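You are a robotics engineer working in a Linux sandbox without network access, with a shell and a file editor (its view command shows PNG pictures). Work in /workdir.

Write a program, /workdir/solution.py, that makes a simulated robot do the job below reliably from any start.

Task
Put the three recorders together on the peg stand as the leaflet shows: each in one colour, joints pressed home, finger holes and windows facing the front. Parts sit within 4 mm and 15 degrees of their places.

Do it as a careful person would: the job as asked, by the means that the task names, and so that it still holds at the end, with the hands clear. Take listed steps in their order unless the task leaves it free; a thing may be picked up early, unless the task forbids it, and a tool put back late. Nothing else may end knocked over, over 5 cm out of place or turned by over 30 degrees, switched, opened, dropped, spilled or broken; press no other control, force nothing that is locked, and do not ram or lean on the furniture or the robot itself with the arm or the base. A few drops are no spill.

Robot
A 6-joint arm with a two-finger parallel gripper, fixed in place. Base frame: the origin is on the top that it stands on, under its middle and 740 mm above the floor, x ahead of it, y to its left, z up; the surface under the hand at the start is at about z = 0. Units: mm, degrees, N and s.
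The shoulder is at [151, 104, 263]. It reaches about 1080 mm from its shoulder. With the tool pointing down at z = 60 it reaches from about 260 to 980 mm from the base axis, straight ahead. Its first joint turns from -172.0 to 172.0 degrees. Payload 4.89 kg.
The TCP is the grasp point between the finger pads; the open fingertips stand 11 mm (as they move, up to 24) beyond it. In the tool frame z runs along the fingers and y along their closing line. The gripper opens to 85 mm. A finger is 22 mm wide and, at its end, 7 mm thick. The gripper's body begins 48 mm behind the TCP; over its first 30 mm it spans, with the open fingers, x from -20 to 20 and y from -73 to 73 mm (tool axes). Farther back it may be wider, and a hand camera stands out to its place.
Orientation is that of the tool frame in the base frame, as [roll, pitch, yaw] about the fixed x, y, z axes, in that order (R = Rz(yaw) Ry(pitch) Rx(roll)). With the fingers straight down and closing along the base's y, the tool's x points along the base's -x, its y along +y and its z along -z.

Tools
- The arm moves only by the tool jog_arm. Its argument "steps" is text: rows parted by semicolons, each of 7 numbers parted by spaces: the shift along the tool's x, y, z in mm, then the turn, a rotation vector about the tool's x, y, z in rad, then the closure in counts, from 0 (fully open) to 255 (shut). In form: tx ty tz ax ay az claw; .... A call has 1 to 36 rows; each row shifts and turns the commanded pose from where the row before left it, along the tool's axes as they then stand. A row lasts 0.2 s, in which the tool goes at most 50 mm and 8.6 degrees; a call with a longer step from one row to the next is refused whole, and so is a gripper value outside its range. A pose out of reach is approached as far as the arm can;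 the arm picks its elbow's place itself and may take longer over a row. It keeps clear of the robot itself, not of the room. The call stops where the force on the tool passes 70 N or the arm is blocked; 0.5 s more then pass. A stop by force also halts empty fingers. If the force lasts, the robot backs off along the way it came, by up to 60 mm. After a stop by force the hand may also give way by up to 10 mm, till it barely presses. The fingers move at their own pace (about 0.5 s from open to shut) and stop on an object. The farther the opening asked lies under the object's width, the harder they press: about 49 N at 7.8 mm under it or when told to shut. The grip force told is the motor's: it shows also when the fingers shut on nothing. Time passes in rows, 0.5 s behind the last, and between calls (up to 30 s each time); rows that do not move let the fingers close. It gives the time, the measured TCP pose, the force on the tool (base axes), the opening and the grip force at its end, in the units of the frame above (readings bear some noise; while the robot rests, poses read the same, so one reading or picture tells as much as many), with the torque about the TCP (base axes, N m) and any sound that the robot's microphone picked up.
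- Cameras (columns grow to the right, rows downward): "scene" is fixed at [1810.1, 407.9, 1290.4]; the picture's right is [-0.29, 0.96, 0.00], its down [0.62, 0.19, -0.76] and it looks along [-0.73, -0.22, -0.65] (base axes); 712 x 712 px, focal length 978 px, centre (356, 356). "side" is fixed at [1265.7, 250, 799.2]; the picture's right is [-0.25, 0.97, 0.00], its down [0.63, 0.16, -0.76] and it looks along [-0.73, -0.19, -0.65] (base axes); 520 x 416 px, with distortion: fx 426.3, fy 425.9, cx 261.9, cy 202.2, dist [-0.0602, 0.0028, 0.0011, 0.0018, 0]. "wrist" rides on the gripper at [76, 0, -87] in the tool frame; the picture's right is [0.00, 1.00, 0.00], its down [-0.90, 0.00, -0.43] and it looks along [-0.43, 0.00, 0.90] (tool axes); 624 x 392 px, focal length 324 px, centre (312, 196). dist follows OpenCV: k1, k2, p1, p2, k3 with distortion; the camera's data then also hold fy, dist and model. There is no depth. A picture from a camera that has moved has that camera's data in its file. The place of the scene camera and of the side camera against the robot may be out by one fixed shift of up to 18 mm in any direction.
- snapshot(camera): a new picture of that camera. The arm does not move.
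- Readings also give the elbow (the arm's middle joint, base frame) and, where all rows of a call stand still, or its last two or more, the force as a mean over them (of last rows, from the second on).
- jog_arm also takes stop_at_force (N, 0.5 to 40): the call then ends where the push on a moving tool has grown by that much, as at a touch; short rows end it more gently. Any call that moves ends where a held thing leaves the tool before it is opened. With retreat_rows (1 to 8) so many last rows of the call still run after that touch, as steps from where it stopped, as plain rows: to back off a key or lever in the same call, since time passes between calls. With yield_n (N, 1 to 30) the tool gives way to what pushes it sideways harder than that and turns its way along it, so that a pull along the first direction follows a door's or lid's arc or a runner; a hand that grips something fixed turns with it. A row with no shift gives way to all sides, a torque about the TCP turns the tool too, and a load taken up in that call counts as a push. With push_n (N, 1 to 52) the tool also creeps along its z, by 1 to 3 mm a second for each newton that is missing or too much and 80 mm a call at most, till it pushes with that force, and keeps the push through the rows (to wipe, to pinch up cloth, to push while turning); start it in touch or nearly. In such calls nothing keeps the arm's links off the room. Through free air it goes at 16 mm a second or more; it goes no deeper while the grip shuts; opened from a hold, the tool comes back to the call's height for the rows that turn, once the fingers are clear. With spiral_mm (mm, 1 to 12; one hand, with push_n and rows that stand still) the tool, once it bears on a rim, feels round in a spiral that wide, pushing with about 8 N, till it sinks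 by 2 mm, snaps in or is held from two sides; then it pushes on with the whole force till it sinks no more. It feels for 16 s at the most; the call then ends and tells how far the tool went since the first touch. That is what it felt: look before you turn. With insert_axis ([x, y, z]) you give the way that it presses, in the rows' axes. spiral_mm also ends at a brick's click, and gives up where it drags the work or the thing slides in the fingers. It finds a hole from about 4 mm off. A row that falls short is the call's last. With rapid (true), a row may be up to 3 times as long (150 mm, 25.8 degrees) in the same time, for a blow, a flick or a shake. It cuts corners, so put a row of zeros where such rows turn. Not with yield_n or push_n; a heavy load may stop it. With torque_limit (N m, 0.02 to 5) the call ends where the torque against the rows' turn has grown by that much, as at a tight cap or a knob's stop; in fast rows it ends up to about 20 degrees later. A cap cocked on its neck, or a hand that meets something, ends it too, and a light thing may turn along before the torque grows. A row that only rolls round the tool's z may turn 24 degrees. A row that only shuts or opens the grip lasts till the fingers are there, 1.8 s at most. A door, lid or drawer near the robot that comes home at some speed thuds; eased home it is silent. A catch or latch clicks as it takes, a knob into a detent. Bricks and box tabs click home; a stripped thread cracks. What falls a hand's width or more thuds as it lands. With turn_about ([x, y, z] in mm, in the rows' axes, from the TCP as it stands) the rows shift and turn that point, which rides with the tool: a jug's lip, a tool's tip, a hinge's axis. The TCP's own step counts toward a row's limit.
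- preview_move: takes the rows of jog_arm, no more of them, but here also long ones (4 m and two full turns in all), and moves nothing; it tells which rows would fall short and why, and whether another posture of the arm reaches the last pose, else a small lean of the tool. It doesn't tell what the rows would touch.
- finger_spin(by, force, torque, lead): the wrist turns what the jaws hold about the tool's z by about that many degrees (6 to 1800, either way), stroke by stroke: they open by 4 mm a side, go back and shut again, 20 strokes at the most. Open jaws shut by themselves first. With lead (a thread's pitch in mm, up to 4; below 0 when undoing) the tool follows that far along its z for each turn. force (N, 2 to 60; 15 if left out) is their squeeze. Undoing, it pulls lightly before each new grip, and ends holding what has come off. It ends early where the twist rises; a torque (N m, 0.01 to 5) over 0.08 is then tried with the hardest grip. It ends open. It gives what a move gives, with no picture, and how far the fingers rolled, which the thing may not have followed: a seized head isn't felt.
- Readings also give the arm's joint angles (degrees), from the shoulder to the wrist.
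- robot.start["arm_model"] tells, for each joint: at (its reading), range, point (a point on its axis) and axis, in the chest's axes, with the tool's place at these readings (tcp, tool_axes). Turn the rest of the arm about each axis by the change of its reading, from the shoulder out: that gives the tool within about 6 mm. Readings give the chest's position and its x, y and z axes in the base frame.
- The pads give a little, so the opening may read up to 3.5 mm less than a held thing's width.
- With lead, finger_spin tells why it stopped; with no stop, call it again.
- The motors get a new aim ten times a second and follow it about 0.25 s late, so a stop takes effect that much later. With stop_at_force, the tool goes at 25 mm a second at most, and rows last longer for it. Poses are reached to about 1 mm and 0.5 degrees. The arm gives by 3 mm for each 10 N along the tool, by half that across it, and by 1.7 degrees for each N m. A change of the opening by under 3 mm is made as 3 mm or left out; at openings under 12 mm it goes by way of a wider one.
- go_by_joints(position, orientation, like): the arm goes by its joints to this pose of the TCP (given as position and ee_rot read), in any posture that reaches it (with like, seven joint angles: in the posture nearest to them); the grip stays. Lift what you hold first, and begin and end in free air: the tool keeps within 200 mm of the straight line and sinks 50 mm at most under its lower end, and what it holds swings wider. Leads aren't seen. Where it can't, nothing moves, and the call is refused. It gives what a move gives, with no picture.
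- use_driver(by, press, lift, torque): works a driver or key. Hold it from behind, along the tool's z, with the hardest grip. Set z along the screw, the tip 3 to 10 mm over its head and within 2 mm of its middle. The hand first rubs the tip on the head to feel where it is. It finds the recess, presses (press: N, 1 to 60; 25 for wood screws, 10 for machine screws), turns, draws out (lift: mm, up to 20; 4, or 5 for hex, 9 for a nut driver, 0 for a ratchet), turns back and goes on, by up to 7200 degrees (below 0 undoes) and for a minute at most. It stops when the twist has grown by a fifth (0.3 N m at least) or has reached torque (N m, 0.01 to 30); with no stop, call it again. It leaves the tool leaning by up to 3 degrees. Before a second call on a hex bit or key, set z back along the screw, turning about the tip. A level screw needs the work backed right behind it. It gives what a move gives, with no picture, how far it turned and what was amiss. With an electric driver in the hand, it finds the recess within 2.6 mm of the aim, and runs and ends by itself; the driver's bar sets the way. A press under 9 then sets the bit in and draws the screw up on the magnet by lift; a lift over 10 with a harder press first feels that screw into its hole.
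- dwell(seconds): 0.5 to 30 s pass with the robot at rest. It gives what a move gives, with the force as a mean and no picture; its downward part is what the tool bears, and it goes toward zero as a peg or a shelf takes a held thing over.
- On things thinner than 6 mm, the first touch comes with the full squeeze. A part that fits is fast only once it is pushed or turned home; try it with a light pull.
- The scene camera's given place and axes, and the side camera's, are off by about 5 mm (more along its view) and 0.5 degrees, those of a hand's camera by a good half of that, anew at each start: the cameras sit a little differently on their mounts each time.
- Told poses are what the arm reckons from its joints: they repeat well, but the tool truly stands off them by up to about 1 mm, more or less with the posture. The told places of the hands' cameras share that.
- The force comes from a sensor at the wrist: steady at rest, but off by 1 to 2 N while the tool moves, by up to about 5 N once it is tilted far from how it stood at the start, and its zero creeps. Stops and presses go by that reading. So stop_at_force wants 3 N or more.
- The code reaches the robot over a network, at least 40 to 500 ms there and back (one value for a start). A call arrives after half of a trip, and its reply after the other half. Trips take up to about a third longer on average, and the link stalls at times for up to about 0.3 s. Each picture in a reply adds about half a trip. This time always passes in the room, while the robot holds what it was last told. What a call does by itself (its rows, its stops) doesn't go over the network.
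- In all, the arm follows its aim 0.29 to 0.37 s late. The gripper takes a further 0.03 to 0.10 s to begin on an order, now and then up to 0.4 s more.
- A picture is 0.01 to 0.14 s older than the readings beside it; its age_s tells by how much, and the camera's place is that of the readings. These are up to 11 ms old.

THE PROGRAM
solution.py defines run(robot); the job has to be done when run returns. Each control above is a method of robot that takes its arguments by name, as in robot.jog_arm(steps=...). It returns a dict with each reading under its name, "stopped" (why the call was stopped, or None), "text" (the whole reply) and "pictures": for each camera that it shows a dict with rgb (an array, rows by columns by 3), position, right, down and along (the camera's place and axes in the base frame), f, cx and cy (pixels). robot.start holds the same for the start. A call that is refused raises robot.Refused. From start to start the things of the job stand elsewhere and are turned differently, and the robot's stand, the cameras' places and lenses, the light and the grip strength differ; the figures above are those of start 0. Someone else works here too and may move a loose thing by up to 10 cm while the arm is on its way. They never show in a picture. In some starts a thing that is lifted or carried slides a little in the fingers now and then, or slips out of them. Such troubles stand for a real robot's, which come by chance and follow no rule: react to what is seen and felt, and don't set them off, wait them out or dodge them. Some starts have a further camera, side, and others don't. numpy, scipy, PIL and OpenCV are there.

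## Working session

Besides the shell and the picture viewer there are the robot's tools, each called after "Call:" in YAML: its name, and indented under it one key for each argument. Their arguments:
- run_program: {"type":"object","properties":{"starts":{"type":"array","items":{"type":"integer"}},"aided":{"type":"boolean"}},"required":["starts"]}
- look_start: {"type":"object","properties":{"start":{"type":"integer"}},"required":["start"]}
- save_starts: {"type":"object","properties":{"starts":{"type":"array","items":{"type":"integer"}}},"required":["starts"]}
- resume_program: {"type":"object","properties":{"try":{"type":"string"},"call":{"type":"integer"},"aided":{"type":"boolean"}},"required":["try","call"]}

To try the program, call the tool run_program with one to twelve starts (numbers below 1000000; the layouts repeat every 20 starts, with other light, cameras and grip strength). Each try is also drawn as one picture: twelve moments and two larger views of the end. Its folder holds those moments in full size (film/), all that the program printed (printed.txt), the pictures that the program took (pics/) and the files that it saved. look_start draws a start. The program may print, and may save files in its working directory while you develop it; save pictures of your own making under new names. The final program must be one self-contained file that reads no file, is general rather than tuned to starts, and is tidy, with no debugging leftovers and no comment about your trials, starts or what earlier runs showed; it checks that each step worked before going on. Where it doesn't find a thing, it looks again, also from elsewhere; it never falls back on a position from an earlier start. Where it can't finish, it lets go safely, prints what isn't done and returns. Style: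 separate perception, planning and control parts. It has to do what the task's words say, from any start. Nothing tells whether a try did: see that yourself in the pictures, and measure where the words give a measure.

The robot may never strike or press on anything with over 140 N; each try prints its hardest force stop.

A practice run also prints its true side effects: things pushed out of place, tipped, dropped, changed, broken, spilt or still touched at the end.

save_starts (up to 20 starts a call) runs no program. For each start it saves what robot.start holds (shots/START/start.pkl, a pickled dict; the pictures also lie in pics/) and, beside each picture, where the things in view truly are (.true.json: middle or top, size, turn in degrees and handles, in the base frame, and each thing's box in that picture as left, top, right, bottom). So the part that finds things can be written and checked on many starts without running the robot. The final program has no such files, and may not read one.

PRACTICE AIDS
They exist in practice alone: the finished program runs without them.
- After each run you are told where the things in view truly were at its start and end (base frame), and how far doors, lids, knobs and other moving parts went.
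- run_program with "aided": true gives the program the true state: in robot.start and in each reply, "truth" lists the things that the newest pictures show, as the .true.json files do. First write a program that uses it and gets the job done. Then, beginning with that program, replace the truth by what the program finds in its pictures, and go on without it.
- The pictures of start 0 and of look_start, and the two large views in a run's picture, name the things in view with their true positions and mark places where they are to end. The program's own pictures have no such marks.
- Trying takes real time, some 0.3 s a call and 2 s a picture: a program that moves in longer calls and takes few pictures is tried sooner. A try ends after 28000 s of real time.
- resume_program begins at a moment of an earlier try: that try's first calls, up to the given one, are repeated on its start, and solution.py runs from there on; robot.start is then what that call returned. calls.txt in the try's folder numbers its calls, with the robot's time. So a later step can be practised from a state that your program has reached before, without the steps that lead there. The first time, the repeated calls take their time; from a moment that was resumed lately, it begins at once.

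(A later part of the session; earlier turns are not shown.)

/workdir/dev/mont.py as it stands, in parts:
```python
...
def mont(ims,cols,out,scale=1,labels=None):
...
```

Call:
run_program:
  starts: [2012,2013,2014,2015,2016,2017,2018,2019,2022,2023,2029,2030]

```text
start 2012: the program ran to its end; ended at 1110 s after 512 calls; force stops 0; side effects: none; picture: runs/042_start2012/film.png
truly, at the start (base frame, mm): recorder peg stand middle [629.0, 94.0, 49.0], turned 3.0 degrees; recorder foot joint middle [727.0, 279.0, 43.0], turned -19.0 degrees; recorder foot joint middle [371.0, -135.0, 43.0], turned 127.0 degrees; recorder foot joint middle [399.0, -70.0, 43.0], turned 32.0 degrees; recorder middle joint middle [411.0, -228.0, 96.0], turned 97.0 degrees; recorder head joint middle [551.0, -155.0, 16.0], turned 139.0 degrees; recorder middle joint middle [878.0, 328.0, 96.0], turned 91.0 degrees; recorder head joint middle [780.0, 227.0, 76.0], turned 71.0 degrees; recorder middle joint middle [439.0, -164.0, 96.0], turned 12.0 degrees; recorder head joint middle [776.0, 329.0, 76.0], turned 6.0 degrees; leaflet middle [512.0, 365.0, 133.0], turned 40.0 degrees; patch chart middle [194.0, 386.0, 170.0], turned -135.0 degrees; drying board middle [803.0, 303.0, 21.0], turned 46.0 degrees
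truly, at the end (base frame, mm): recorder peg stand middle [629.0, 94.0, 49.0], turned 3.0 degrees; recorder foot joint middle [534.0, 98.0, 54.0], turned 3.0 degrees; recorder foot joint middle [629.0, 102.0, 54.0], turned 3.0 degrees; recorder foot joint middle [723.0, 107.0, 54.0], turned 4.0 degrees; recorder middle joint middle [534.0, 98.0, 154.0], turned 3.0 degrees; recorder head joint middle [534.0, 98.0, 284.0], turned 3.0 degrees; recorder middle joint middle [629.0, 102.0, 154.0], turned 3.0 degrees; recorder head joint middle [629.0, 102.0, 284.0], turned 8.0 degrees; recorder middle joint middle [723.0, 107.0, 154.0], turned 4.0 degrees; recorder head joint middle [723.0, 107.0, 284.0], turned 3.0 degrees

start 2013: the program ran to its end; ended at 1281 s after 559 calls; force stops 0; side effects: none; picture: runs/042_start2013/film.png
truly, at the start (base frame, mm): recorder peg stand middle [673.0, 72.0, 49.0], turned 146.0 degrees; recorder foot joint middle [768.0, 195.0, 43.0], turned -25.0 degrees; recorder foot joint middle [371.0, -44.0, 43.0], turned 93.0 degrees; recorder foot joint middle [429.0, -5.0, 43.0], turned -2.0 degrees; recorder middle joint middle [353.0, -144.0, 96.0], turned 63.0 degrees; recorder head joint middle [470.0, -67.0, 76.0], turned 83.0 degrees; recorder middle joint middle [923.0, 228.0, 96.0], turned 85.0 degrees; recorder head joint middle [816.0, 138.0, 76.0], turned 65.0 degrees; recorder middle joint middle [411.0, -106.0, 96.0], turned -22.0 degrees; recorder head joint middle [822.0, 240.0, 76.0], turned 0.0 degrees; leaflet middle [358.0, 211.0, 133.0], turned 44.0 degrees; patch chart middle [194.0, 386.0, 170.0], turned -135.0 degrees
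truly, at the end (base frame, mm): recorder peg stand middle [673.0, 72.0, 49.0], turned 146.0 degrees; recorder foot joint middle [748.0, 12.0, 54.0], turned 144.0 degrees; recorder foot joint middle [669.0, 65.0, 54.0], turned 138.0 degrees; recorder foot joint middle [590.0, 118.0, 54.0], turned 148.0 degrees; recorder middle joint middle [748.0, 12.0, 154.0], turned 145.0 degrees; recorder head joint middle [748.0, 12.0, 284.0], turned 145.0 degrees; recorder middle joint middle [669.0, 65.0, 154.0], turned 144.0 degrees; recorder head joint middle [669.0, 65.0, 284.0], turned 144.0 degrees; recorder middle joint middle [590.0, 118.0, 154.0], turned 145.0 degrees; recorder head joint middle [590.0, 118.0, 284.0], turned 143.0 degrees
ivory head joint: the arm was stopped (stopped in row 8: the held thing left the tool; the commanded pose is now the measured one)

start 2014: the program ran to its end; ended at 1130 s after 509 calls; force stops 0; side effects: none; picture: runs/042_start2014/film.png
truly, at the start (base frame, mm): recorder peg stand middle [547.0, 107.0, 49.0], turned 170.0 degrees; recorder foot joint middle [672.0, 280.0, 43.0], turned -77.0 degrees; recorder foot joint middle [364.0, -97.0, 43.0], turned 80.0 degrees; recorder foot joint middle [430.0, -73.0, 43.0], turned -15.0 degrees; recorder middle joint middle [323.0, -190.0, 96.0], turned 50.0 degrees; recorder head joint middle [455.0, -142.0, 76.0], turned 70.0 degrees; recorder middle joint middle [811.0, 309.0, 96.0], turned 81.0 degrees; recorder head joint middle [699.0, 226.0, 76.0], turned 61.0 degrees; recorder middle joint middle [389.0, -166.0, 96.0], turned -35.0 degrees; recorder head joint middle [726.0, 320.0, 27.0], turned 154.0 degrees; drying board middle [376.0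, -131.0, 21.0], turned 20.0 degrees
truly, at the end (base frame, mm): recorder peg stand middle [547.0, 107.0, 49.0], turned 170.0 degrees; recorder foot joint middle [639.0, 83.0, 54.0], turned 168.0 degrees; recorder foot joint middle [546.0, 99.0, 54.0], turned 170.0 degrees; recorder foot joint middle [451.0, 115.0, 54.0], turned 164.0 degrees; recorder middle joint middle [639.0, 83.0, 154.0], turned 170.0 degrees; recorder head joint middle [639.0, 83.0, 284.0], turned 170.0 degrees; recorder middle joint middle [546.0, 99.0, 154.0], turned 169.0 degrees; recorder head joint middle [546.0, 99.0, 284.0], turned 170.0 degrees; recorder middle joint middle [451.0, 115.0, 154.0], turned 167.0 degrees; recorder head joint middle [451.0, 116.0, 284.0], turned 174.0 degrees; leaflet middle [375.0, 371.0, 133.0], turned 52.0 degrees
ivory middle joint: the arm was stopped (stopped in row 16: the held thing left the tool; the commanded pose is now the measured one)

start 2015: the program ran to its end; ended at 818 s after 383 calls; force stops 0; side effects: none; picture: runs/042_start2015/film.png
truly, at the start (base frame, mm): recorder peg stand middle [484.0, -403.0, 49.0], turned -174.0 degrees; recorder foot joint middle [530.0, -220.0, 43.0], turned 29.0 degrees; recorder foot joint middle [375.0, -660.0, 43.0], turned 5.0 degrees; recorder foot joint middle [376.0, -571.0, 43.0], turned 48.0 degrees; recorder middle joint middle [433.0, -719.0, 96.0], turned 113.0 degrees; recorder head joint middle [449.0, -580.0, 76.0], turned 133.0 degrees; recorder middle joint middle [595.0, -75.0, 96.0], turned 139.0 degrees; recorder head joint middle [604.0, -215.0, 76.0], turned 119.0 degrees; recorder middle joint middle [441.0, -650.0, 96.0], turned 28.0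 degrees; recorder head joint middle [526.0, -150.0, 76.0], turned 54.0 degrees; drying board middle [563.0, -148.0, 21.0], turned 94.0 degrees; leaflet middle [144.0, -454.0, 133.0], turned 94.0 degrees
truly, at the end (base frame, mm): recorder peg stand middle [484.0, -403.0, 49.0], turned -174.0 degrees; recorder foot joint middle [579.0, -401.0, 54.0], turned -171.0 degrees; recorder foot joint middle [485.0, -411.0, 54.0], turned -176.0 degrees; recorder foot joint middle [391.0, -421.0, 54.0], turned -172.0 degrees; recorder middle joint middle [579.0, -401.0, 154.0], turned -173.0 degrees; recorder head joint middle [579.0, -401.0, 284.0], turned -173.0 degrees; recorder middle joint middle [485.0, -411.0, 154.0], turned -172.0 degrees; recorder head joint middle [485.0, -411.0, 284.0], turned -174.0 degrees; recorder middle joint middle [391.0, -421.0, 154.0], turned -172.0 degrees; recorder head joint middle [391.0, -421.0, 284.0], turned -175.0 degrees

start 2016: the program ran to its end; ended at 950 s after 383 calls; force stops 0; side effects: none; picture: runs/042_start2016/film.png
truly, at the start (base frame, mm): recorder peg stand middle [358.0, -353.0, 49.0], turned 80.0 degrees; recorder foot joint middle [563.0, -225.0, 43.0], turned 22.0 degrees; recorder foot joint middle [353.0, -690.0, 43.0], turned 69.0 degrees; recorder foot joint middle [405.0, -621.0, 43.0], turned 28.0 degrees; recorder middle joint middle [407.0, -780.0, 96.0], turned 93.0 degrees; recorder head joint middle [471.0, -655.0, 76.0], turned 113.0 degrees; recorder middle joint middle [643.0, -88.0, 96.0], turned 132.0 degrees; recorder head joint middle [637.0, -228.0, 76.0], turned 112.0 degrees; recorder middle joint middle [439.0, -718.0, 96.0], turned 8.0 degrees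; recorder head joint middle [566.0, -155.0, 76.0], turned 47.0 degrees; leaflet middle [152.0, -459.0, 133.0], turned 87.0 degrees; patch chart middle [-86.0, -440.0, 170.0], turned -90.0 degrees
truly, at the end (base frame, mm): recorder peg stand middle [358.0, -353.0, 49.0], turned 80.0 degrees; recorder foot joint middle [334.0, -445.0, 54.0], turned 79.0 degrees; recorder foot joint middle [351.0, -352.0, 54.0], turned 80.0 degrees; recorder foot joint middle [366.0, -258.0, 54.0], turned 82.0 degrees; recorder middle joint middle [334.0, -445.0, 154.0], turned 80.0 degrees; recorder head joint middle [334.0, -445.0, 284.0], turned 81.0 degrees; recorder middle joint middle [351.0, -352.0, 154.0], turned 80.0 degrees; recorder head joint middle [351.0, -352.0, 284.0], turned 80.0 degrees; recorder middle joint middle [366.0, -258.0, 154.0], turned 82.0 degrees; recorder head joint middle [366.0, -258.0, 284.0], turned 79.0 degrees

start 2017: the program ran to its end; ended at 977 s after 407 calls; force stops 0; side effects: none; picture: runs/042_start2017/film.png
truly, at the start (base frame, mm): recorder peg stand middle [533.0, 170.0, 49.0], turned 32.0 degrees; recorder foot joint middle [791.0, 106.0, 43.0], turned -10.0 degrees; recorder foot joint middle [361.0, -141.0, 43.0], turned -143.0 degrees; recorder foot joint middle [389.0, -79.0, 43.0], turned 47.0 degrees; recorder middle joint middle [442.0, -229.0, 96.0], turned 112.0 degrees; recorder head joint middle [462.0, -90.0, 76.0], turned 132.0 degrees; recorder middle joint middle [932.0, 178.0, 96.0], turned 100.0 degrees; recorder head joint middle [852.0, 63.0, 76.0], turned 80.0 degrees; recorder middle joint middle [452.0, -159.0, 96.0], turned 27.0 degrees; recorder head joint middle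 [831.0, 163.0, 76.0], turned 15.0 degrees; leaflet middle [399.0, 339.0, 133.0], turned 48.0 degrees; patch chart middle [158.0, 422.0, 170.0], turned -135.0 degrees
truly, at the end (base frame, mm): recorder peg stand middle [533.0, 170.0, 49.0], turned 32.0 degrees; recorder foot joint middle [448.0, 127.0, 54.0], turned 33.0 degrees; recorder foot joint middle [529.0, 177.0, 54.0], turned 33.0 degrees; recorder foot joint middle [609.0, 227.0, 54.0], turned 32.0 degrees; recorder middle joint middle [448.0, 127.0, 154.0], turned 35.0 degrees; recorder head joint middle [448.0, 127.0, 284.0], turned 35.0 degrees; recorder middle joint middle [529.0, 177.0, 154.0], turned 33.0 degrees; recorder head joint middle [529.0, 177.0, 284.0], turned 32.0 degrees; recorder middle joint middle [609.0, 227.0, 154.0], turned 33.0 degrees; recorder head joint middle [609.0, 227.0, 284.0], turned 33.0 degrees

start 2018: the program ran to its end; ended at 807 s after 377 calls; force stops 0; side effects: none; picture: runs/042_start2018/film.png
truly, at the start (base frame, mm): recorder peg stand middle [440.0, 227.0, 49.0], turned 52.0 degrees; recorder foot joint middle [675.0, 362.0, 43.0], turned -32.0 degrees; recorder foot joint middle [472.0, -30.0, 43.0], turned 116.0 degrees; recorder foot joint middle [512.0, 28.0, 43.0], turned 21.0 degrees; recorder middle joint middle [495.0, -129.0, 96.0], turned 86.0 degrees; recorder head joint middle [573.0, -13.0, 76.0], turned 106.0 degrees; recorder middle joint middle [833.0, 376.0, 96.0], turned 78.0 degrees; recorder head joint middle [715.0, 300.0, 76.0], turned 58.0 degrees; recorder middle joint middle [534.0, -71.0, 96.0], turned 1.0 degrees; recorder head joint middle [734.0, 400.0, 76.0], turned -7.0 degrees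; leaflet middle [372.0, 458.0, 133.0], turned 47.0 degrees; patch chart middle [88.0, 492.0, 170.0], turned -135.0 degrees
truly, at the end (base frame, mm): recorder peg stand middle [440.0, 227.0, 49.0], turned 52.0 degrees; recorder foot joint middle [376.0, 157.0, 54.0], turned 51.0 degrees; recorder foot joint middle [434.0, 232.0, 54.0], turned 51.0 degrees; recorder foot joint middle [492.0, 307.0, 54.0], turned 54.0 degrees; recorder middle joint middle [376.0, 157.0, 154.0], turned 52.0 degrees; recorder head joint middle [376.0, 156.0, 284.0], turned 53.0 degrees; recorder middle joint middle [434.0, 232.0, 154.0], turned 50.0 degrees; recorder head joint middle [434.0, 232.0, 284.0], turned 51.0 degrees; recorder middle joint middle [492.0, 307.0, 154.0], turned 53.0 degrees; recorder head joint middle [492.0, 307.0, 284.0], turned 53.0 degrees

start 2019: the program ran to its end; ended at 1182 s after 514 calls; force stops 0; side effects: none; picture: runs/042_start2019/film.png
truly, at the start (base frame, mm): recorder peg stand middle [612.0, 26.0, 49.0], turned 134.0 degrees; recorder foot joint middle [720.0, 219.0, 43.0], turned -20.0 degrees; recorder foot joint middle [562.0, -192.0, 43.0], turned 110.0 degrees; recorder foot joint middle [607.0, -138.0, 43.0], turned 15.0 degrees; recorder middle joint middle [574.0, -293.0, 96.0], turned 80.0 degrees; recorder head joint middle [664.0, -186.0, 76.0], turned 100.0 degrees; recorder middle joint middle [871.0, 266.0, 96.0], turned 90.0 degrees; recorder head joint middle [781.0, 141.0, 25.0], turned -102.0 degrees; recorder middle joint middle [619.0, -239.0, 96.0], turned -5.0 degrees; recorder head joint middle [770.0, 268.0, 76.0], turned 5.0 degrees; leaflet middle [422.0, 230.0, 133.0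], turned 45.0 degrees; patch chart middle [231.0, 361.0, 170.0], turned -135.0 degrees; drying board middle [796.0, 242.0, 21.0], turned 45.0 degrees
truly, at the end (base frame, mm): recorder peg stand middle [612.0, 26.0, 49.0], turned 134.0 degrees; recorder foot joint middle [672.0, -47.0, 54.0], turned 127.0 degrees; recorder foot joint middle [606.0, 21.0, 54.0], turned 132.0 degrees; recorder foot joint middle [540.0, 89.0, 54.0], turned 141.0 degrees; recorder middle joint middle [672.0, -47.0, 154.0], turned 129.0 degrees; recorder head joint middle [672.0, -47.0, 284.0], turned 133.0 degrees; recorder middle joint middle [606.0, 21.0, 154.0], turned 133.0 degrees; recorder head joint middle [606.0, 21.0, 284.0], turned 131.0 degrees; recorder middle joint middle [540.0, 89.0, 154.0], turned 133.0 degrees; recorder head joint middle [541.0, 89.0, 284.0], turned 133.0 degrees
ivory head joint: it is no longer where it was

start 2022: the program ran to its end; ended at 1188 s after 480 calls; force stops 0; side effects: none; picture: runs/042_start2022/film.png
truly, at the start (base frame, mm): recorder peg stand middle [353.0, -352.0, 49.0], turned -85.0 degrees; recorder foot joint middle [521.0, -152.0, 43.0], turned -7.0 degrees; recorder foot joint middle [337.0, -709.0, 43.0], turned 150.0 degrees; recorder foot joint middle [337.0, -639.0, 43.0], turned 55.0 degrees; recorder middle joint middle [411.0, -780.0, 96.0], turned 120.0 degrees; recorder head joint middle [411.0, -640.0, 76.0], turned 140.0 degrees; recorder middle joint middle [658.0, -73.0, 96.0], turned 103.0 degrees; recorder head joint middle [552.0, -168.0, 26.0], turned 167.0 degrees; recorder middle joint middle [411.0, -710.0, 96.0], turned 35.0 degrees; recorder head joint middle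 [456.0, 9.0, 16.0], turned 128.0 degrees; drying board middle [590.0, -113.0, 21.0], turned 58.0 degrees
truly, at the end (base frame, mm): recorder peg stand middle [353.0, -352.0, 49.0], turned -85.0 degrees; recorder foot joint middle [352.0, -257.0, 54.0], turned -86.0 degrees; recorder foot joint middle [361.0, -352.0, 54.0], turned -85.0 degrees; recorder foot joint middle [369.0, -447.0, 54.0], turned -84.0 degrees; recorder middle joint middle [352.0, -257.0, 154.0], turned -84.0 degrees; recorder head joint middle [352.0, -257.0, 284.0], turned -83.0 degrees; recorder middle joint middle [361.0, -352.0, 154.0], turned -84.0 degrees; recorder head joint middle [361.0, -352.0, 284.0], turned -84.0 degrees; recorder middle joint middle [369.0, -447.0, 154.0], turned -84.0 degrees; recorder head joint middle [369.0, -447.0, 284.0], turned -85.0 degrees; leaflet middle [136.0, -365.0, 133.0], turned 89.0 degrees

start 2023: the program ran to its end; ended at 958 s after 411 calls; force stops 0; side effects: none; picture: runs/042_start2023/film.png
truly, at the start (base frame, mm): recorder peg stand middle [563.0, 130.0, 49.0], turned 153.0 degrees; recorder foot joint middle [619.0, 310.0, 43.0], turned -147.0 degrees; recorder foot joint middle [336.0, -95.0, 43.0], turned 119.0 degrees; recorder foot joint middle [372.0, -35.0, 43.0], turned 24.0 degrees; recorder middle joint middle [364.0, -193.0, 96.0], turned 89.0 degrees; recorder head joint middle [435.0, -73.0, 76.0], turned 109.0 degrees; recorder middle joint middle [762.0, 370.0, 96.0], turned 88.0 degrees; recorder head joint middle [649.0, 225.0, 15.0], turned -120.0 degrees; recorder middle joint middle [400.0, -133.0, 96.0], turned 4.0 degrees; recorder head joint middle [661.0, 376.0, 76.0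], turned 3.0 degrees; drying board middle [368.0, -114.0, 21.0], turned 59.0 degrees
truly, at the end (base frame, mm): recorder peg stand middle [563.0, 130.0, 49.0], turned 153.0 degrees; recorder foot joint middle [645.0, 80.0, 54.0], turned 153.0 degrees; recorder foot joint middle [560.0, 123.0, 54.0], turned 152.0 degrees; recorder foot joint middle [476.0, 166.0, 54.0], turned 153.0 degrees; recorder middle joint middle [645.0, 80.0, 154.0], turned 154.0 degrees; recorder head joint middle [645.0, 80.0, 284.0], turned 152.0 degrees; recorder middle joint middle [560.0, 123.0, 154.0], turned 153.0 degrees; recorder head joint middle [560.0, 123.0, 284.0], turned 153.0 degrees; recorder middle joint middle [476.0, 166.0, 154.0], turned 154.0 degrees; recorder head joint middle [476.0, 166.0, 284.0], turned 152.0 degrees; leaflet middle [395.0, 401.0, 133.0], turned 52.0 degrees

start 2029: the program ran to its end; ended at 1064 s after 507 calls; force stops 0; side effects: none; picture: runs/042_start2029/film.png
truly, at the start (base frame, mm): recorder peg stand middle [435.0, 115.0, 49.0], turned 50.0 degrees; recorder foot joint middle [682.0, 199.0, 43.0], turned 4.0 degrees; recorder foot joint middle [455.0, -118.0, 43.0], turned 77.0 degrees; recorder foot joint middle [522.0, -98.0, 43.0], turned -18.0 degrees; recorder middle joint middle [409.0, -209.0, 96.0], turned 47.0 degrees; recorder head joint middle [564.0, -169.0, 25.0], turned 161.0 degrees; recorder middle joint middle [802.0, 304.0, 96.0], turned 114.0 degrees; recorder head joint middle [838.0, 115.0, 16.0], turned 145.0 degrees; recorder middle joint middle [476.0, -189.0, 96.0], turned -38.0 degrees; recorder head joint middle [708.0, 265.0, 76.0], turned 29.0 degrees; leaflet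 middle [300.0, 291.0, 133.0], turned 36.0 degrees; drying board middle [742.0, 252.0, 21.0], turned 69.0 degrees; pin cap middle [742.0, 445.0, 7.0], turned 45.0 degrees; pin cap middle [767.0, 421.0, 7.0], turned 45.0 degrees; pin cap middle [792.0, 396.0, 7.0], turned 45.0 degrees; pin cap middle [817.0, 371.0, 7.0], turned 45.0 degrees
truly, at the end (base frame, mm): recorder peg stand middle [435.0, 115.0, 49.0], turned 50.0 degrees; recorder foot joint middle [368.0, 48.0, 54.0], turned 50.0 degrees; recorder foot joint middle [429.0, 121.0, 54.0], turned 50.0 degrees; recorder foot joint middle [490.0, 194.0, 54.0], turned 51.0 degrees; recorder middle joint middle [368.0, 48.0, 154.0], turned 50.0 degrees; recorder head joint middle [367.0, 48.0, 284.0], turned 51.0 degrees; recorder middle joint middle [429.0, 121.0, 154.0], turned 51.0 degrees; recorder head joint middle [429.0, 121.0, 284.0], turned 50.0 degrees; recorder middle joint middle [490.0, 194.0, 154.0], turned 50.0 degrees; recorder head joint middle [490.0, 194.0, 284.0], turned 50.0 degrees

start 2030: the program ran to its end; ended at 1200 s after 557 calls; force stops 0; side effects: none; picture: runs/042_start2030/film.png
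truly, at the start (base frame, mm): recorder peg stand middle [423.0, -397.0, 49.0], turned 113.0 degrees; recorder foot joint middle [431.0, -161.0, 43.0], turned 28.0 degrees; recorder foot joint middle [431.0, -742.0, 43.0], turned 151.0 degrees; recorder foot joint middle [431.0, -672.0, 43.0], turned 56.0 degrees; recorder middle joint middle [506.0, -811.0, 96.0], turned 121.0 degrees; recorder head joint middle [505.0, -671.0, 76.0], turned 141.0 degrees; recorder middle joint middle [497.0, -17.0, 96.0], turned 138.0 degrees; recorder head joint middle [589.0, -156.0, 16.0], turned 178.0 degrees; recorder middle joint middle [505.0, -741.0, 96.0], turned 36.0 degrees; recorder head joint middle [296.0, -118.0, 16.0], turned -168.0 degrees; drying board middle [464.0, -89.0, 21.0], turned 93.0 degrees; pin cap middle [585.0, 40.0, 7.0], turned 90.0 degrees; pin cap middle [550.0, 40.0, 7.0], turned 90.0 degrees; pin cap middle [515.0, 40.0, 7.0], turned 90.0 degrees; resonator tube middle [590.0, 108.0, 26.0], turned 90.0 degrees; pin cap middle [445.0, 40.0, 7.0], turned 90.0 degrees
truly, at the end (base frame, mm): recorder peg stand middle [423.0, -397.0, 49.0], turned 113.0 degrees; recorder foot joint middle [454.0, -488.0, 54.0], turned 113.0 degrees; recorder foot joint middle [416.0, -401.0, 54.0], turned 111.0 degrees; recorder foot joint middle [379.0, -313.0, 54.0], turned 114.0 degrees; recorder middle joint middle [454.0, -488.0, 154.0], turned 116.0 degrees; recorder head joint middle [454.0, -488.0, 284.0], turned 116.0 degrees; recorder middle joint middle [416.0, -401.0, 154.0], turned 118.0 degrees; recorder head joint middle [416.0, -401.0, 284.0], turned 114.0 degrees; recorder middle joint middle [379.0, -313.0, 154.0], turned 114.0 degrees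; recorder head joint middle [379.0, -313.0, 284.0], turned 114.0 degrees
blue head joint: the arm was stopped (stopped in row 17: the held thing left the tool; the commanded pose is now the measured one)
```

```bash
cd /workdir && md5sum solution.py dev/final_042.py && wc -l solution.py && cat dev/mont.py && ls runs | tail -30
```

```text
b8608012d2fdeea99c684acc68271aac  solution.py
b8608012d2fdeea99c684acc68271aac  dev/final_042.py
2381 solution.py
import cv2,sys,numpy as np
def mont(ims,cols,out,scale=1,labels=None):
    ims=[cv2.imread(i) if isinstance(i,str) else i for i in ims]
    if scale!=1: ims=[cv2.resize(i,None,fx=scale,fy=scale,interpolation=cv2.INTER_CUBIC if scale>1 else cv2.INTER_AREA) for i in ims]
    h=max(i.shape[0] for i in ims);w=max(i.shape[1] for i in ims)
    rows=-(-len(ims)//cols); M=np.zeros((rows*h,cols*w,3),np.uint8)
    for k,i in enumerate(ims):
        M[k//cols*h:k//cols*h+i.shape[0],k%cols*w:k%cols*w+i.shape[1]]=i
        if labels: cv2.putText(M,str(labels[k]),(k%cols*w+3,k//cols*h+14),0,0.5,(0,255,255),1)
    cv2.imwrite(out,M)
if __name__=='__main__':
    mont(sys.argv[3:],int(sys.argv[1]),'/workdir/dev/z.png',float(sys.argv[2]),[a.split('/')[-1][:-4] for a in sys.argv[3:]])
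037_start1012
038_start1012
039_start2000
039_start2001
039_start2002
039_start2003
039_start2004
039_start2005
039_start2006
039_start2007
039_start2008
039_start2009
039_start2010
039_start2011
040_start2010
041_start2002
041_start2009
041_start2010
042_start2012
042_start2013
042_start2014
042_start2015
042_start2016
042_start2017
042_start2018
042_start2019
042_start2022
042_start2023
042_start2029
042_start2030
```

```bash
cd /workdir && ls runs/042_start2012 runs/042_start2012/film && python3 -c "
import cv2,glob,sys
sys.path.insert(0,'dev')
from mont import mont
ds=sorted(glob.glob('runs/042_start*'))
im=cv2.imread(ds[0]+'/film.png');print(im.shape)
ims=[cv2.imread(d+'/film.png')[600:1000,120:520] for d in ds]
mont(ims,4,'dev/end042.png',1,[d[-4:] for d in ds])
"
```

```text
runs/042_start2012:
calls.txt
film
film.png
pics
printed.txt
solution.py

runs/042_start2012/film:
00_0s.png
01_45s.png
02_73s.png
03_121s.png
04_192s.png
05_240s.png
06_354s.png
07_448s.png
08_625s.png
09_872s.png
10_967s.png
11_1110s.png
(1000, 1280, 3)
```

View /workdir/dev/end042.png

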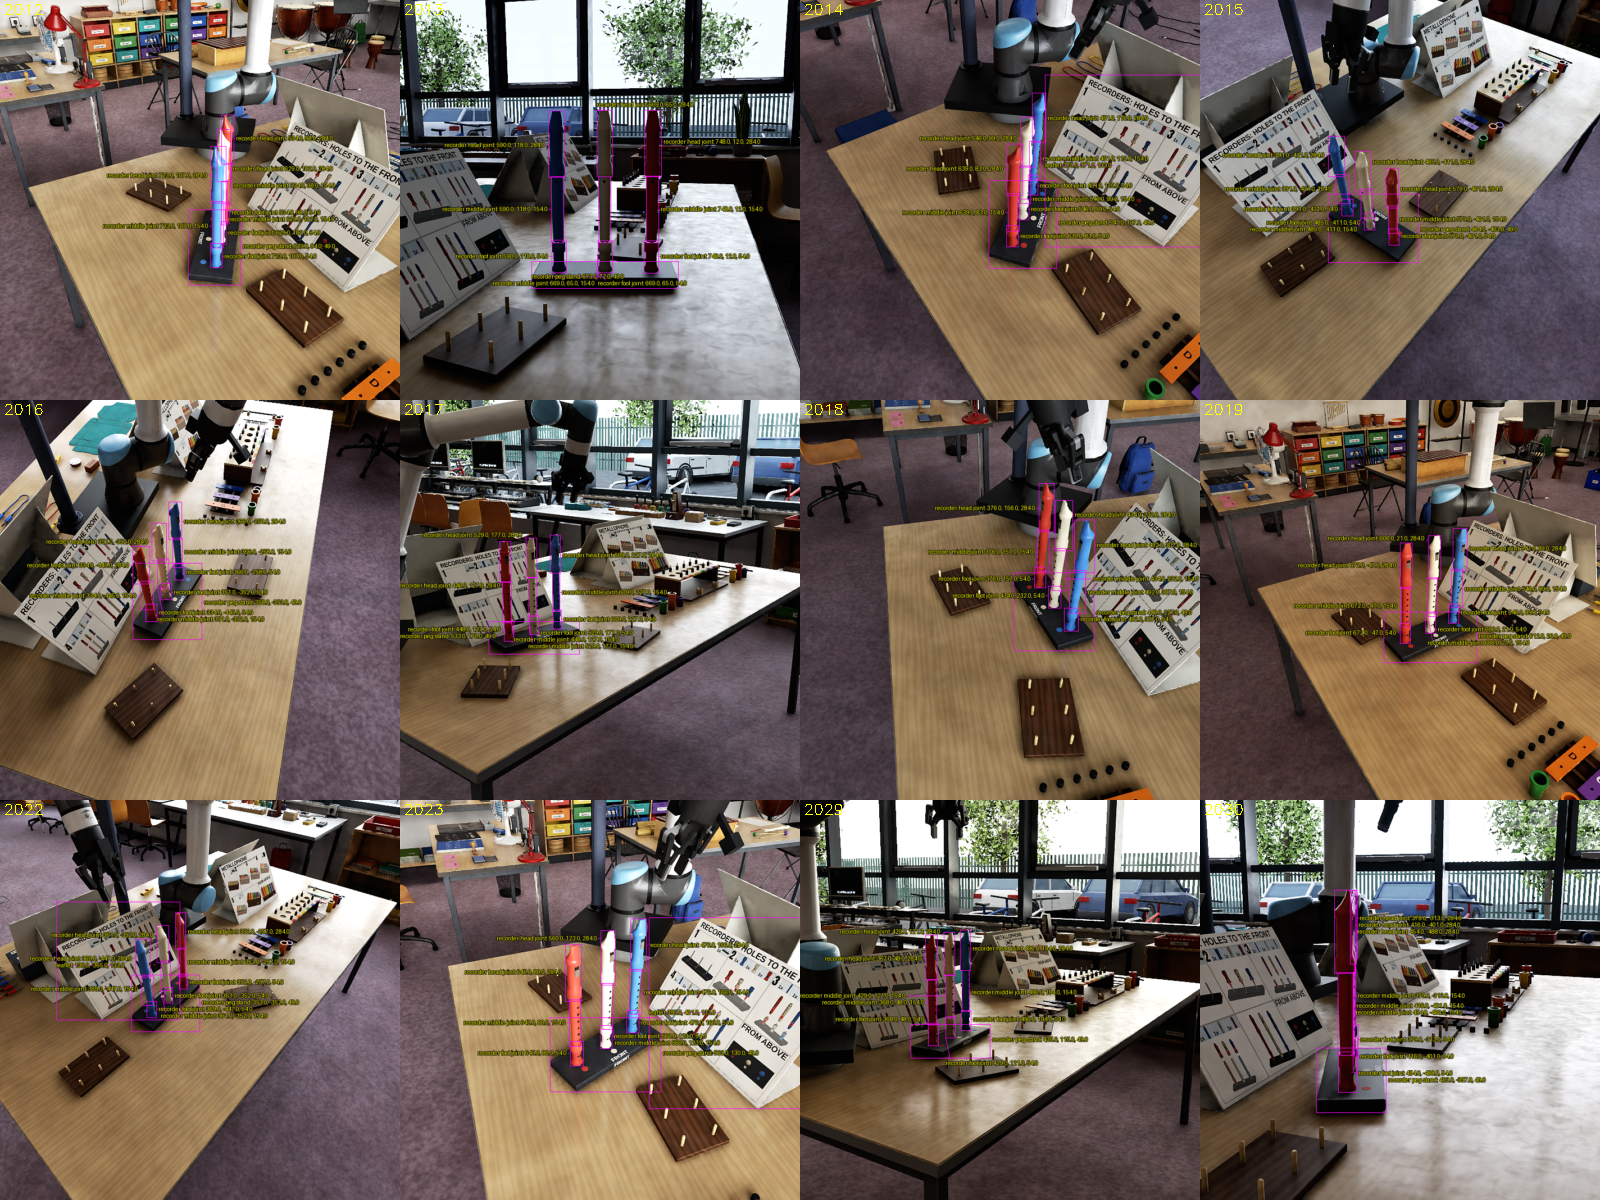

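```bash
cd /workdir && python3 -c "
import cv2,glob,sys
sys.path.insert(0,'dev')
from mont import mont
ds=sorted(glob.glob('runs/042_start*'))
ims=[cv2.imread(d+'/film.png')[600:1000,760:1160] for d in ds]
mont(ims,4,'dev/end042b.png',1,[d[-4:] for d in ds])
ims=[sorted(glob.glob(d+'/pics/*wrist*.png'))[-1] for d in ds]
print(ims)
mont(ims,3,'dev/end042c.png',0.85,[d[-4:] for d in ds])
"
```

```text
['runs/042_start2012/pics/563_wrist.png', 'runs/042_start2013/pics/613_wrist.png', 'runs/042_start2014/pics/560_wrist.png', 'runs/042_start2015/pics/427_wrist.png', 'runs/042_start2016/pics/431_wrist.png', 'runs/042_start2017/pics/456_wrist.png', 'runs/042_start2018/pics/421_wrist.png', 'runs/042_start2019/pics/568_wrist.png', 'runs/042_start2022/pics/529_wrist.png', 'runs/042_start2023/pics/460_wrist.png', 'runs/042_start2029/pics/558_wrist.png', 'runs/042_start2030/pics/609_wrist.png']
```

View /workdir/dev/end042b.png

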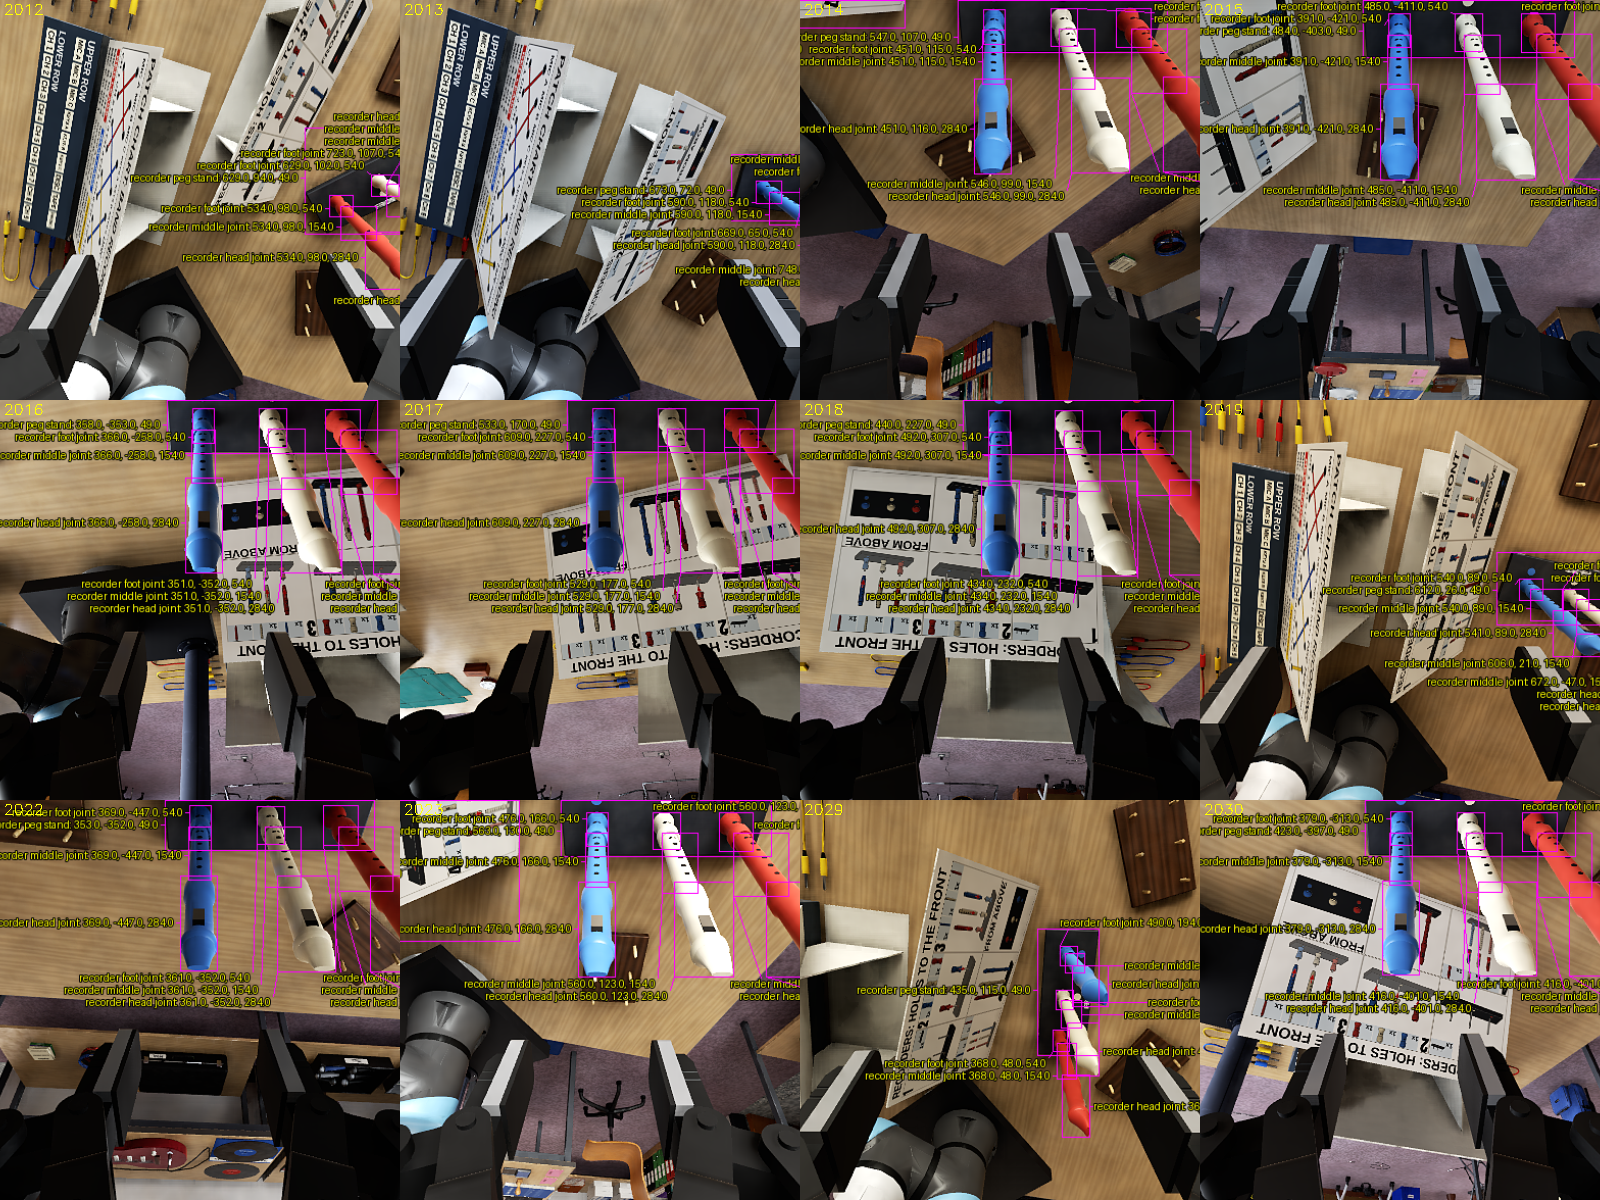

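View /workdir/dev/end042c.png

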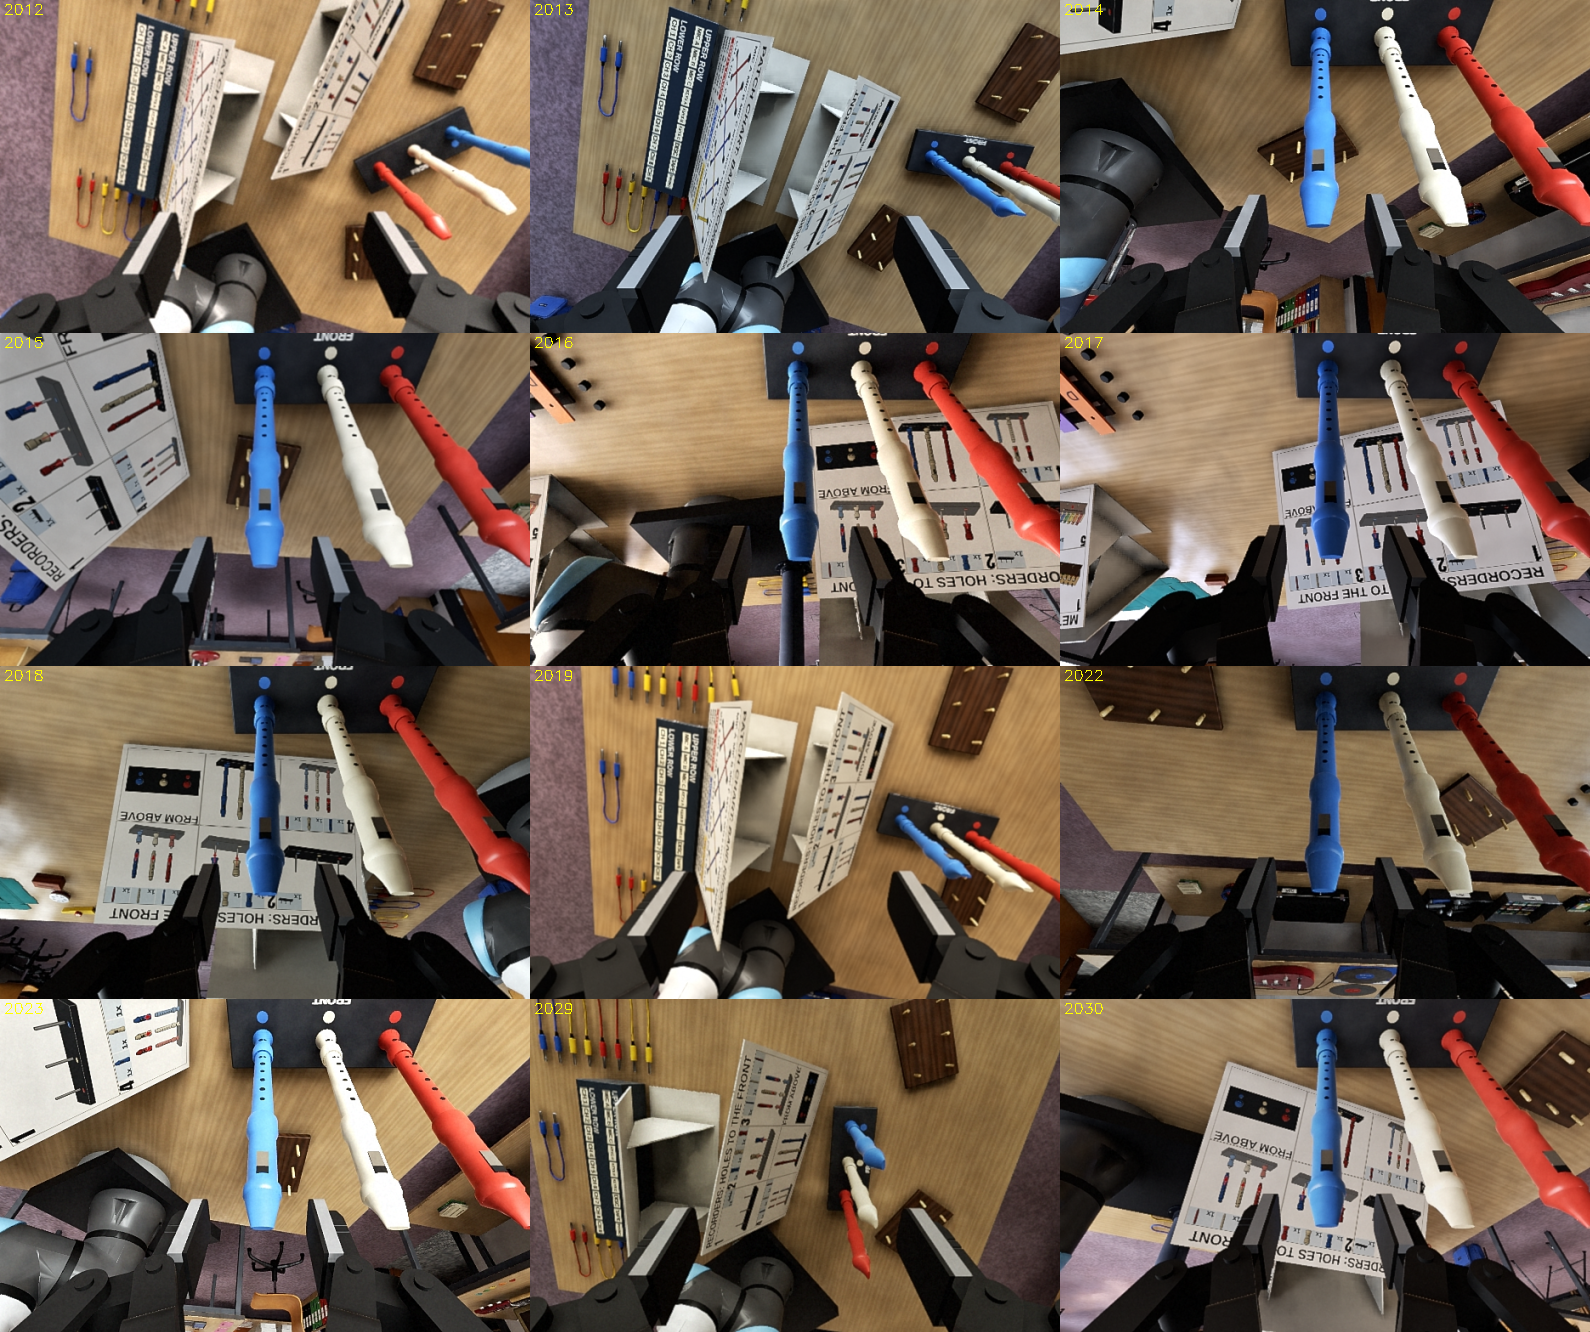

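```bash
cd /workdir && for d in runs/042_start*; do echo "== $d"; cat $d/printed.txt | tail -8; done; ls dev
```

```text
== runs/042_start2012
== runs/042_start2013
ivory head joint: the arm was stopped (stopped in row 8: the held thing left the tool; the commanded pose is now the measured one)
== runs/042_start2014
ivory middle joint: the arm was stopped (stopped in row 16: the held thing left the tool; the commanded pose is now the measured one)
== runs/042_start2015
== runs/042_start2016
== runs/042_start2017
== runs/042_start2018
== runs/042_start2019
ivory head joint: it is no longer where it was
== runs/042_start2022
== runs/042_start2023
== runs/042_start2029
== runs/042_start2030
blue head joint: the arm was stopped (stopped in row 17: the held thing left the tool; the commanded pose is now the measured one)
a.py
acc.pkl
b_board.py
b_card2.py
b_card3.py
b_cards.py
b_drops.py
b_fallen.py
b_find.py
b_front.py
b_held.py
b_held2.py
b_leaf.py
b_mnt.py
b_plan.py
b_scene.py
b_scene_old.py
b_sh.py
b_slip.py
b_slip2.py
b_sway.py
b_tq.py
b_turn.py
b_twist.py
b_wall.py
base.py
build.sh
c1.py
c2.py
c3.py
c4.py
c5.py
c6.py
c7.py
c8.py
c9.py
cal0.py
calls.py
e.py
end032.png
end033.png
end042.png
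end042b.png
end042c.png
final_032.py
final_039.py
final_042.py
g.py
h.py
l.sh
m.py
mont.py
o.png
res.pkl
sc0.png
sc1.png
sc2.png
sc3.png
sc4.png
sc_0.pkl
sc_1.pkl
sc_10.pkl
sc_11.pkl
sc_12.pkl
sc_14.pkl
sc_2.pkl
sc_3.pkl
sc_4.pkl
sc_5.pkl
sc_7.pkl
sc_8.pkl
sc_9.pkl
src
src_026
src_027
src_030
src_032
src_039
src_042
src_before_cards
sub.py
survey_collect.py
t.py
u.py
v_sight.py
x_c2.py
x_cards.py
x_fault.py
x_log.py
x_ov.py
x_prev.py
x_res.py
x_sh.py
x_slid.py
x_sweep.py
x_tmp.py
x_wall.py
z.png
```

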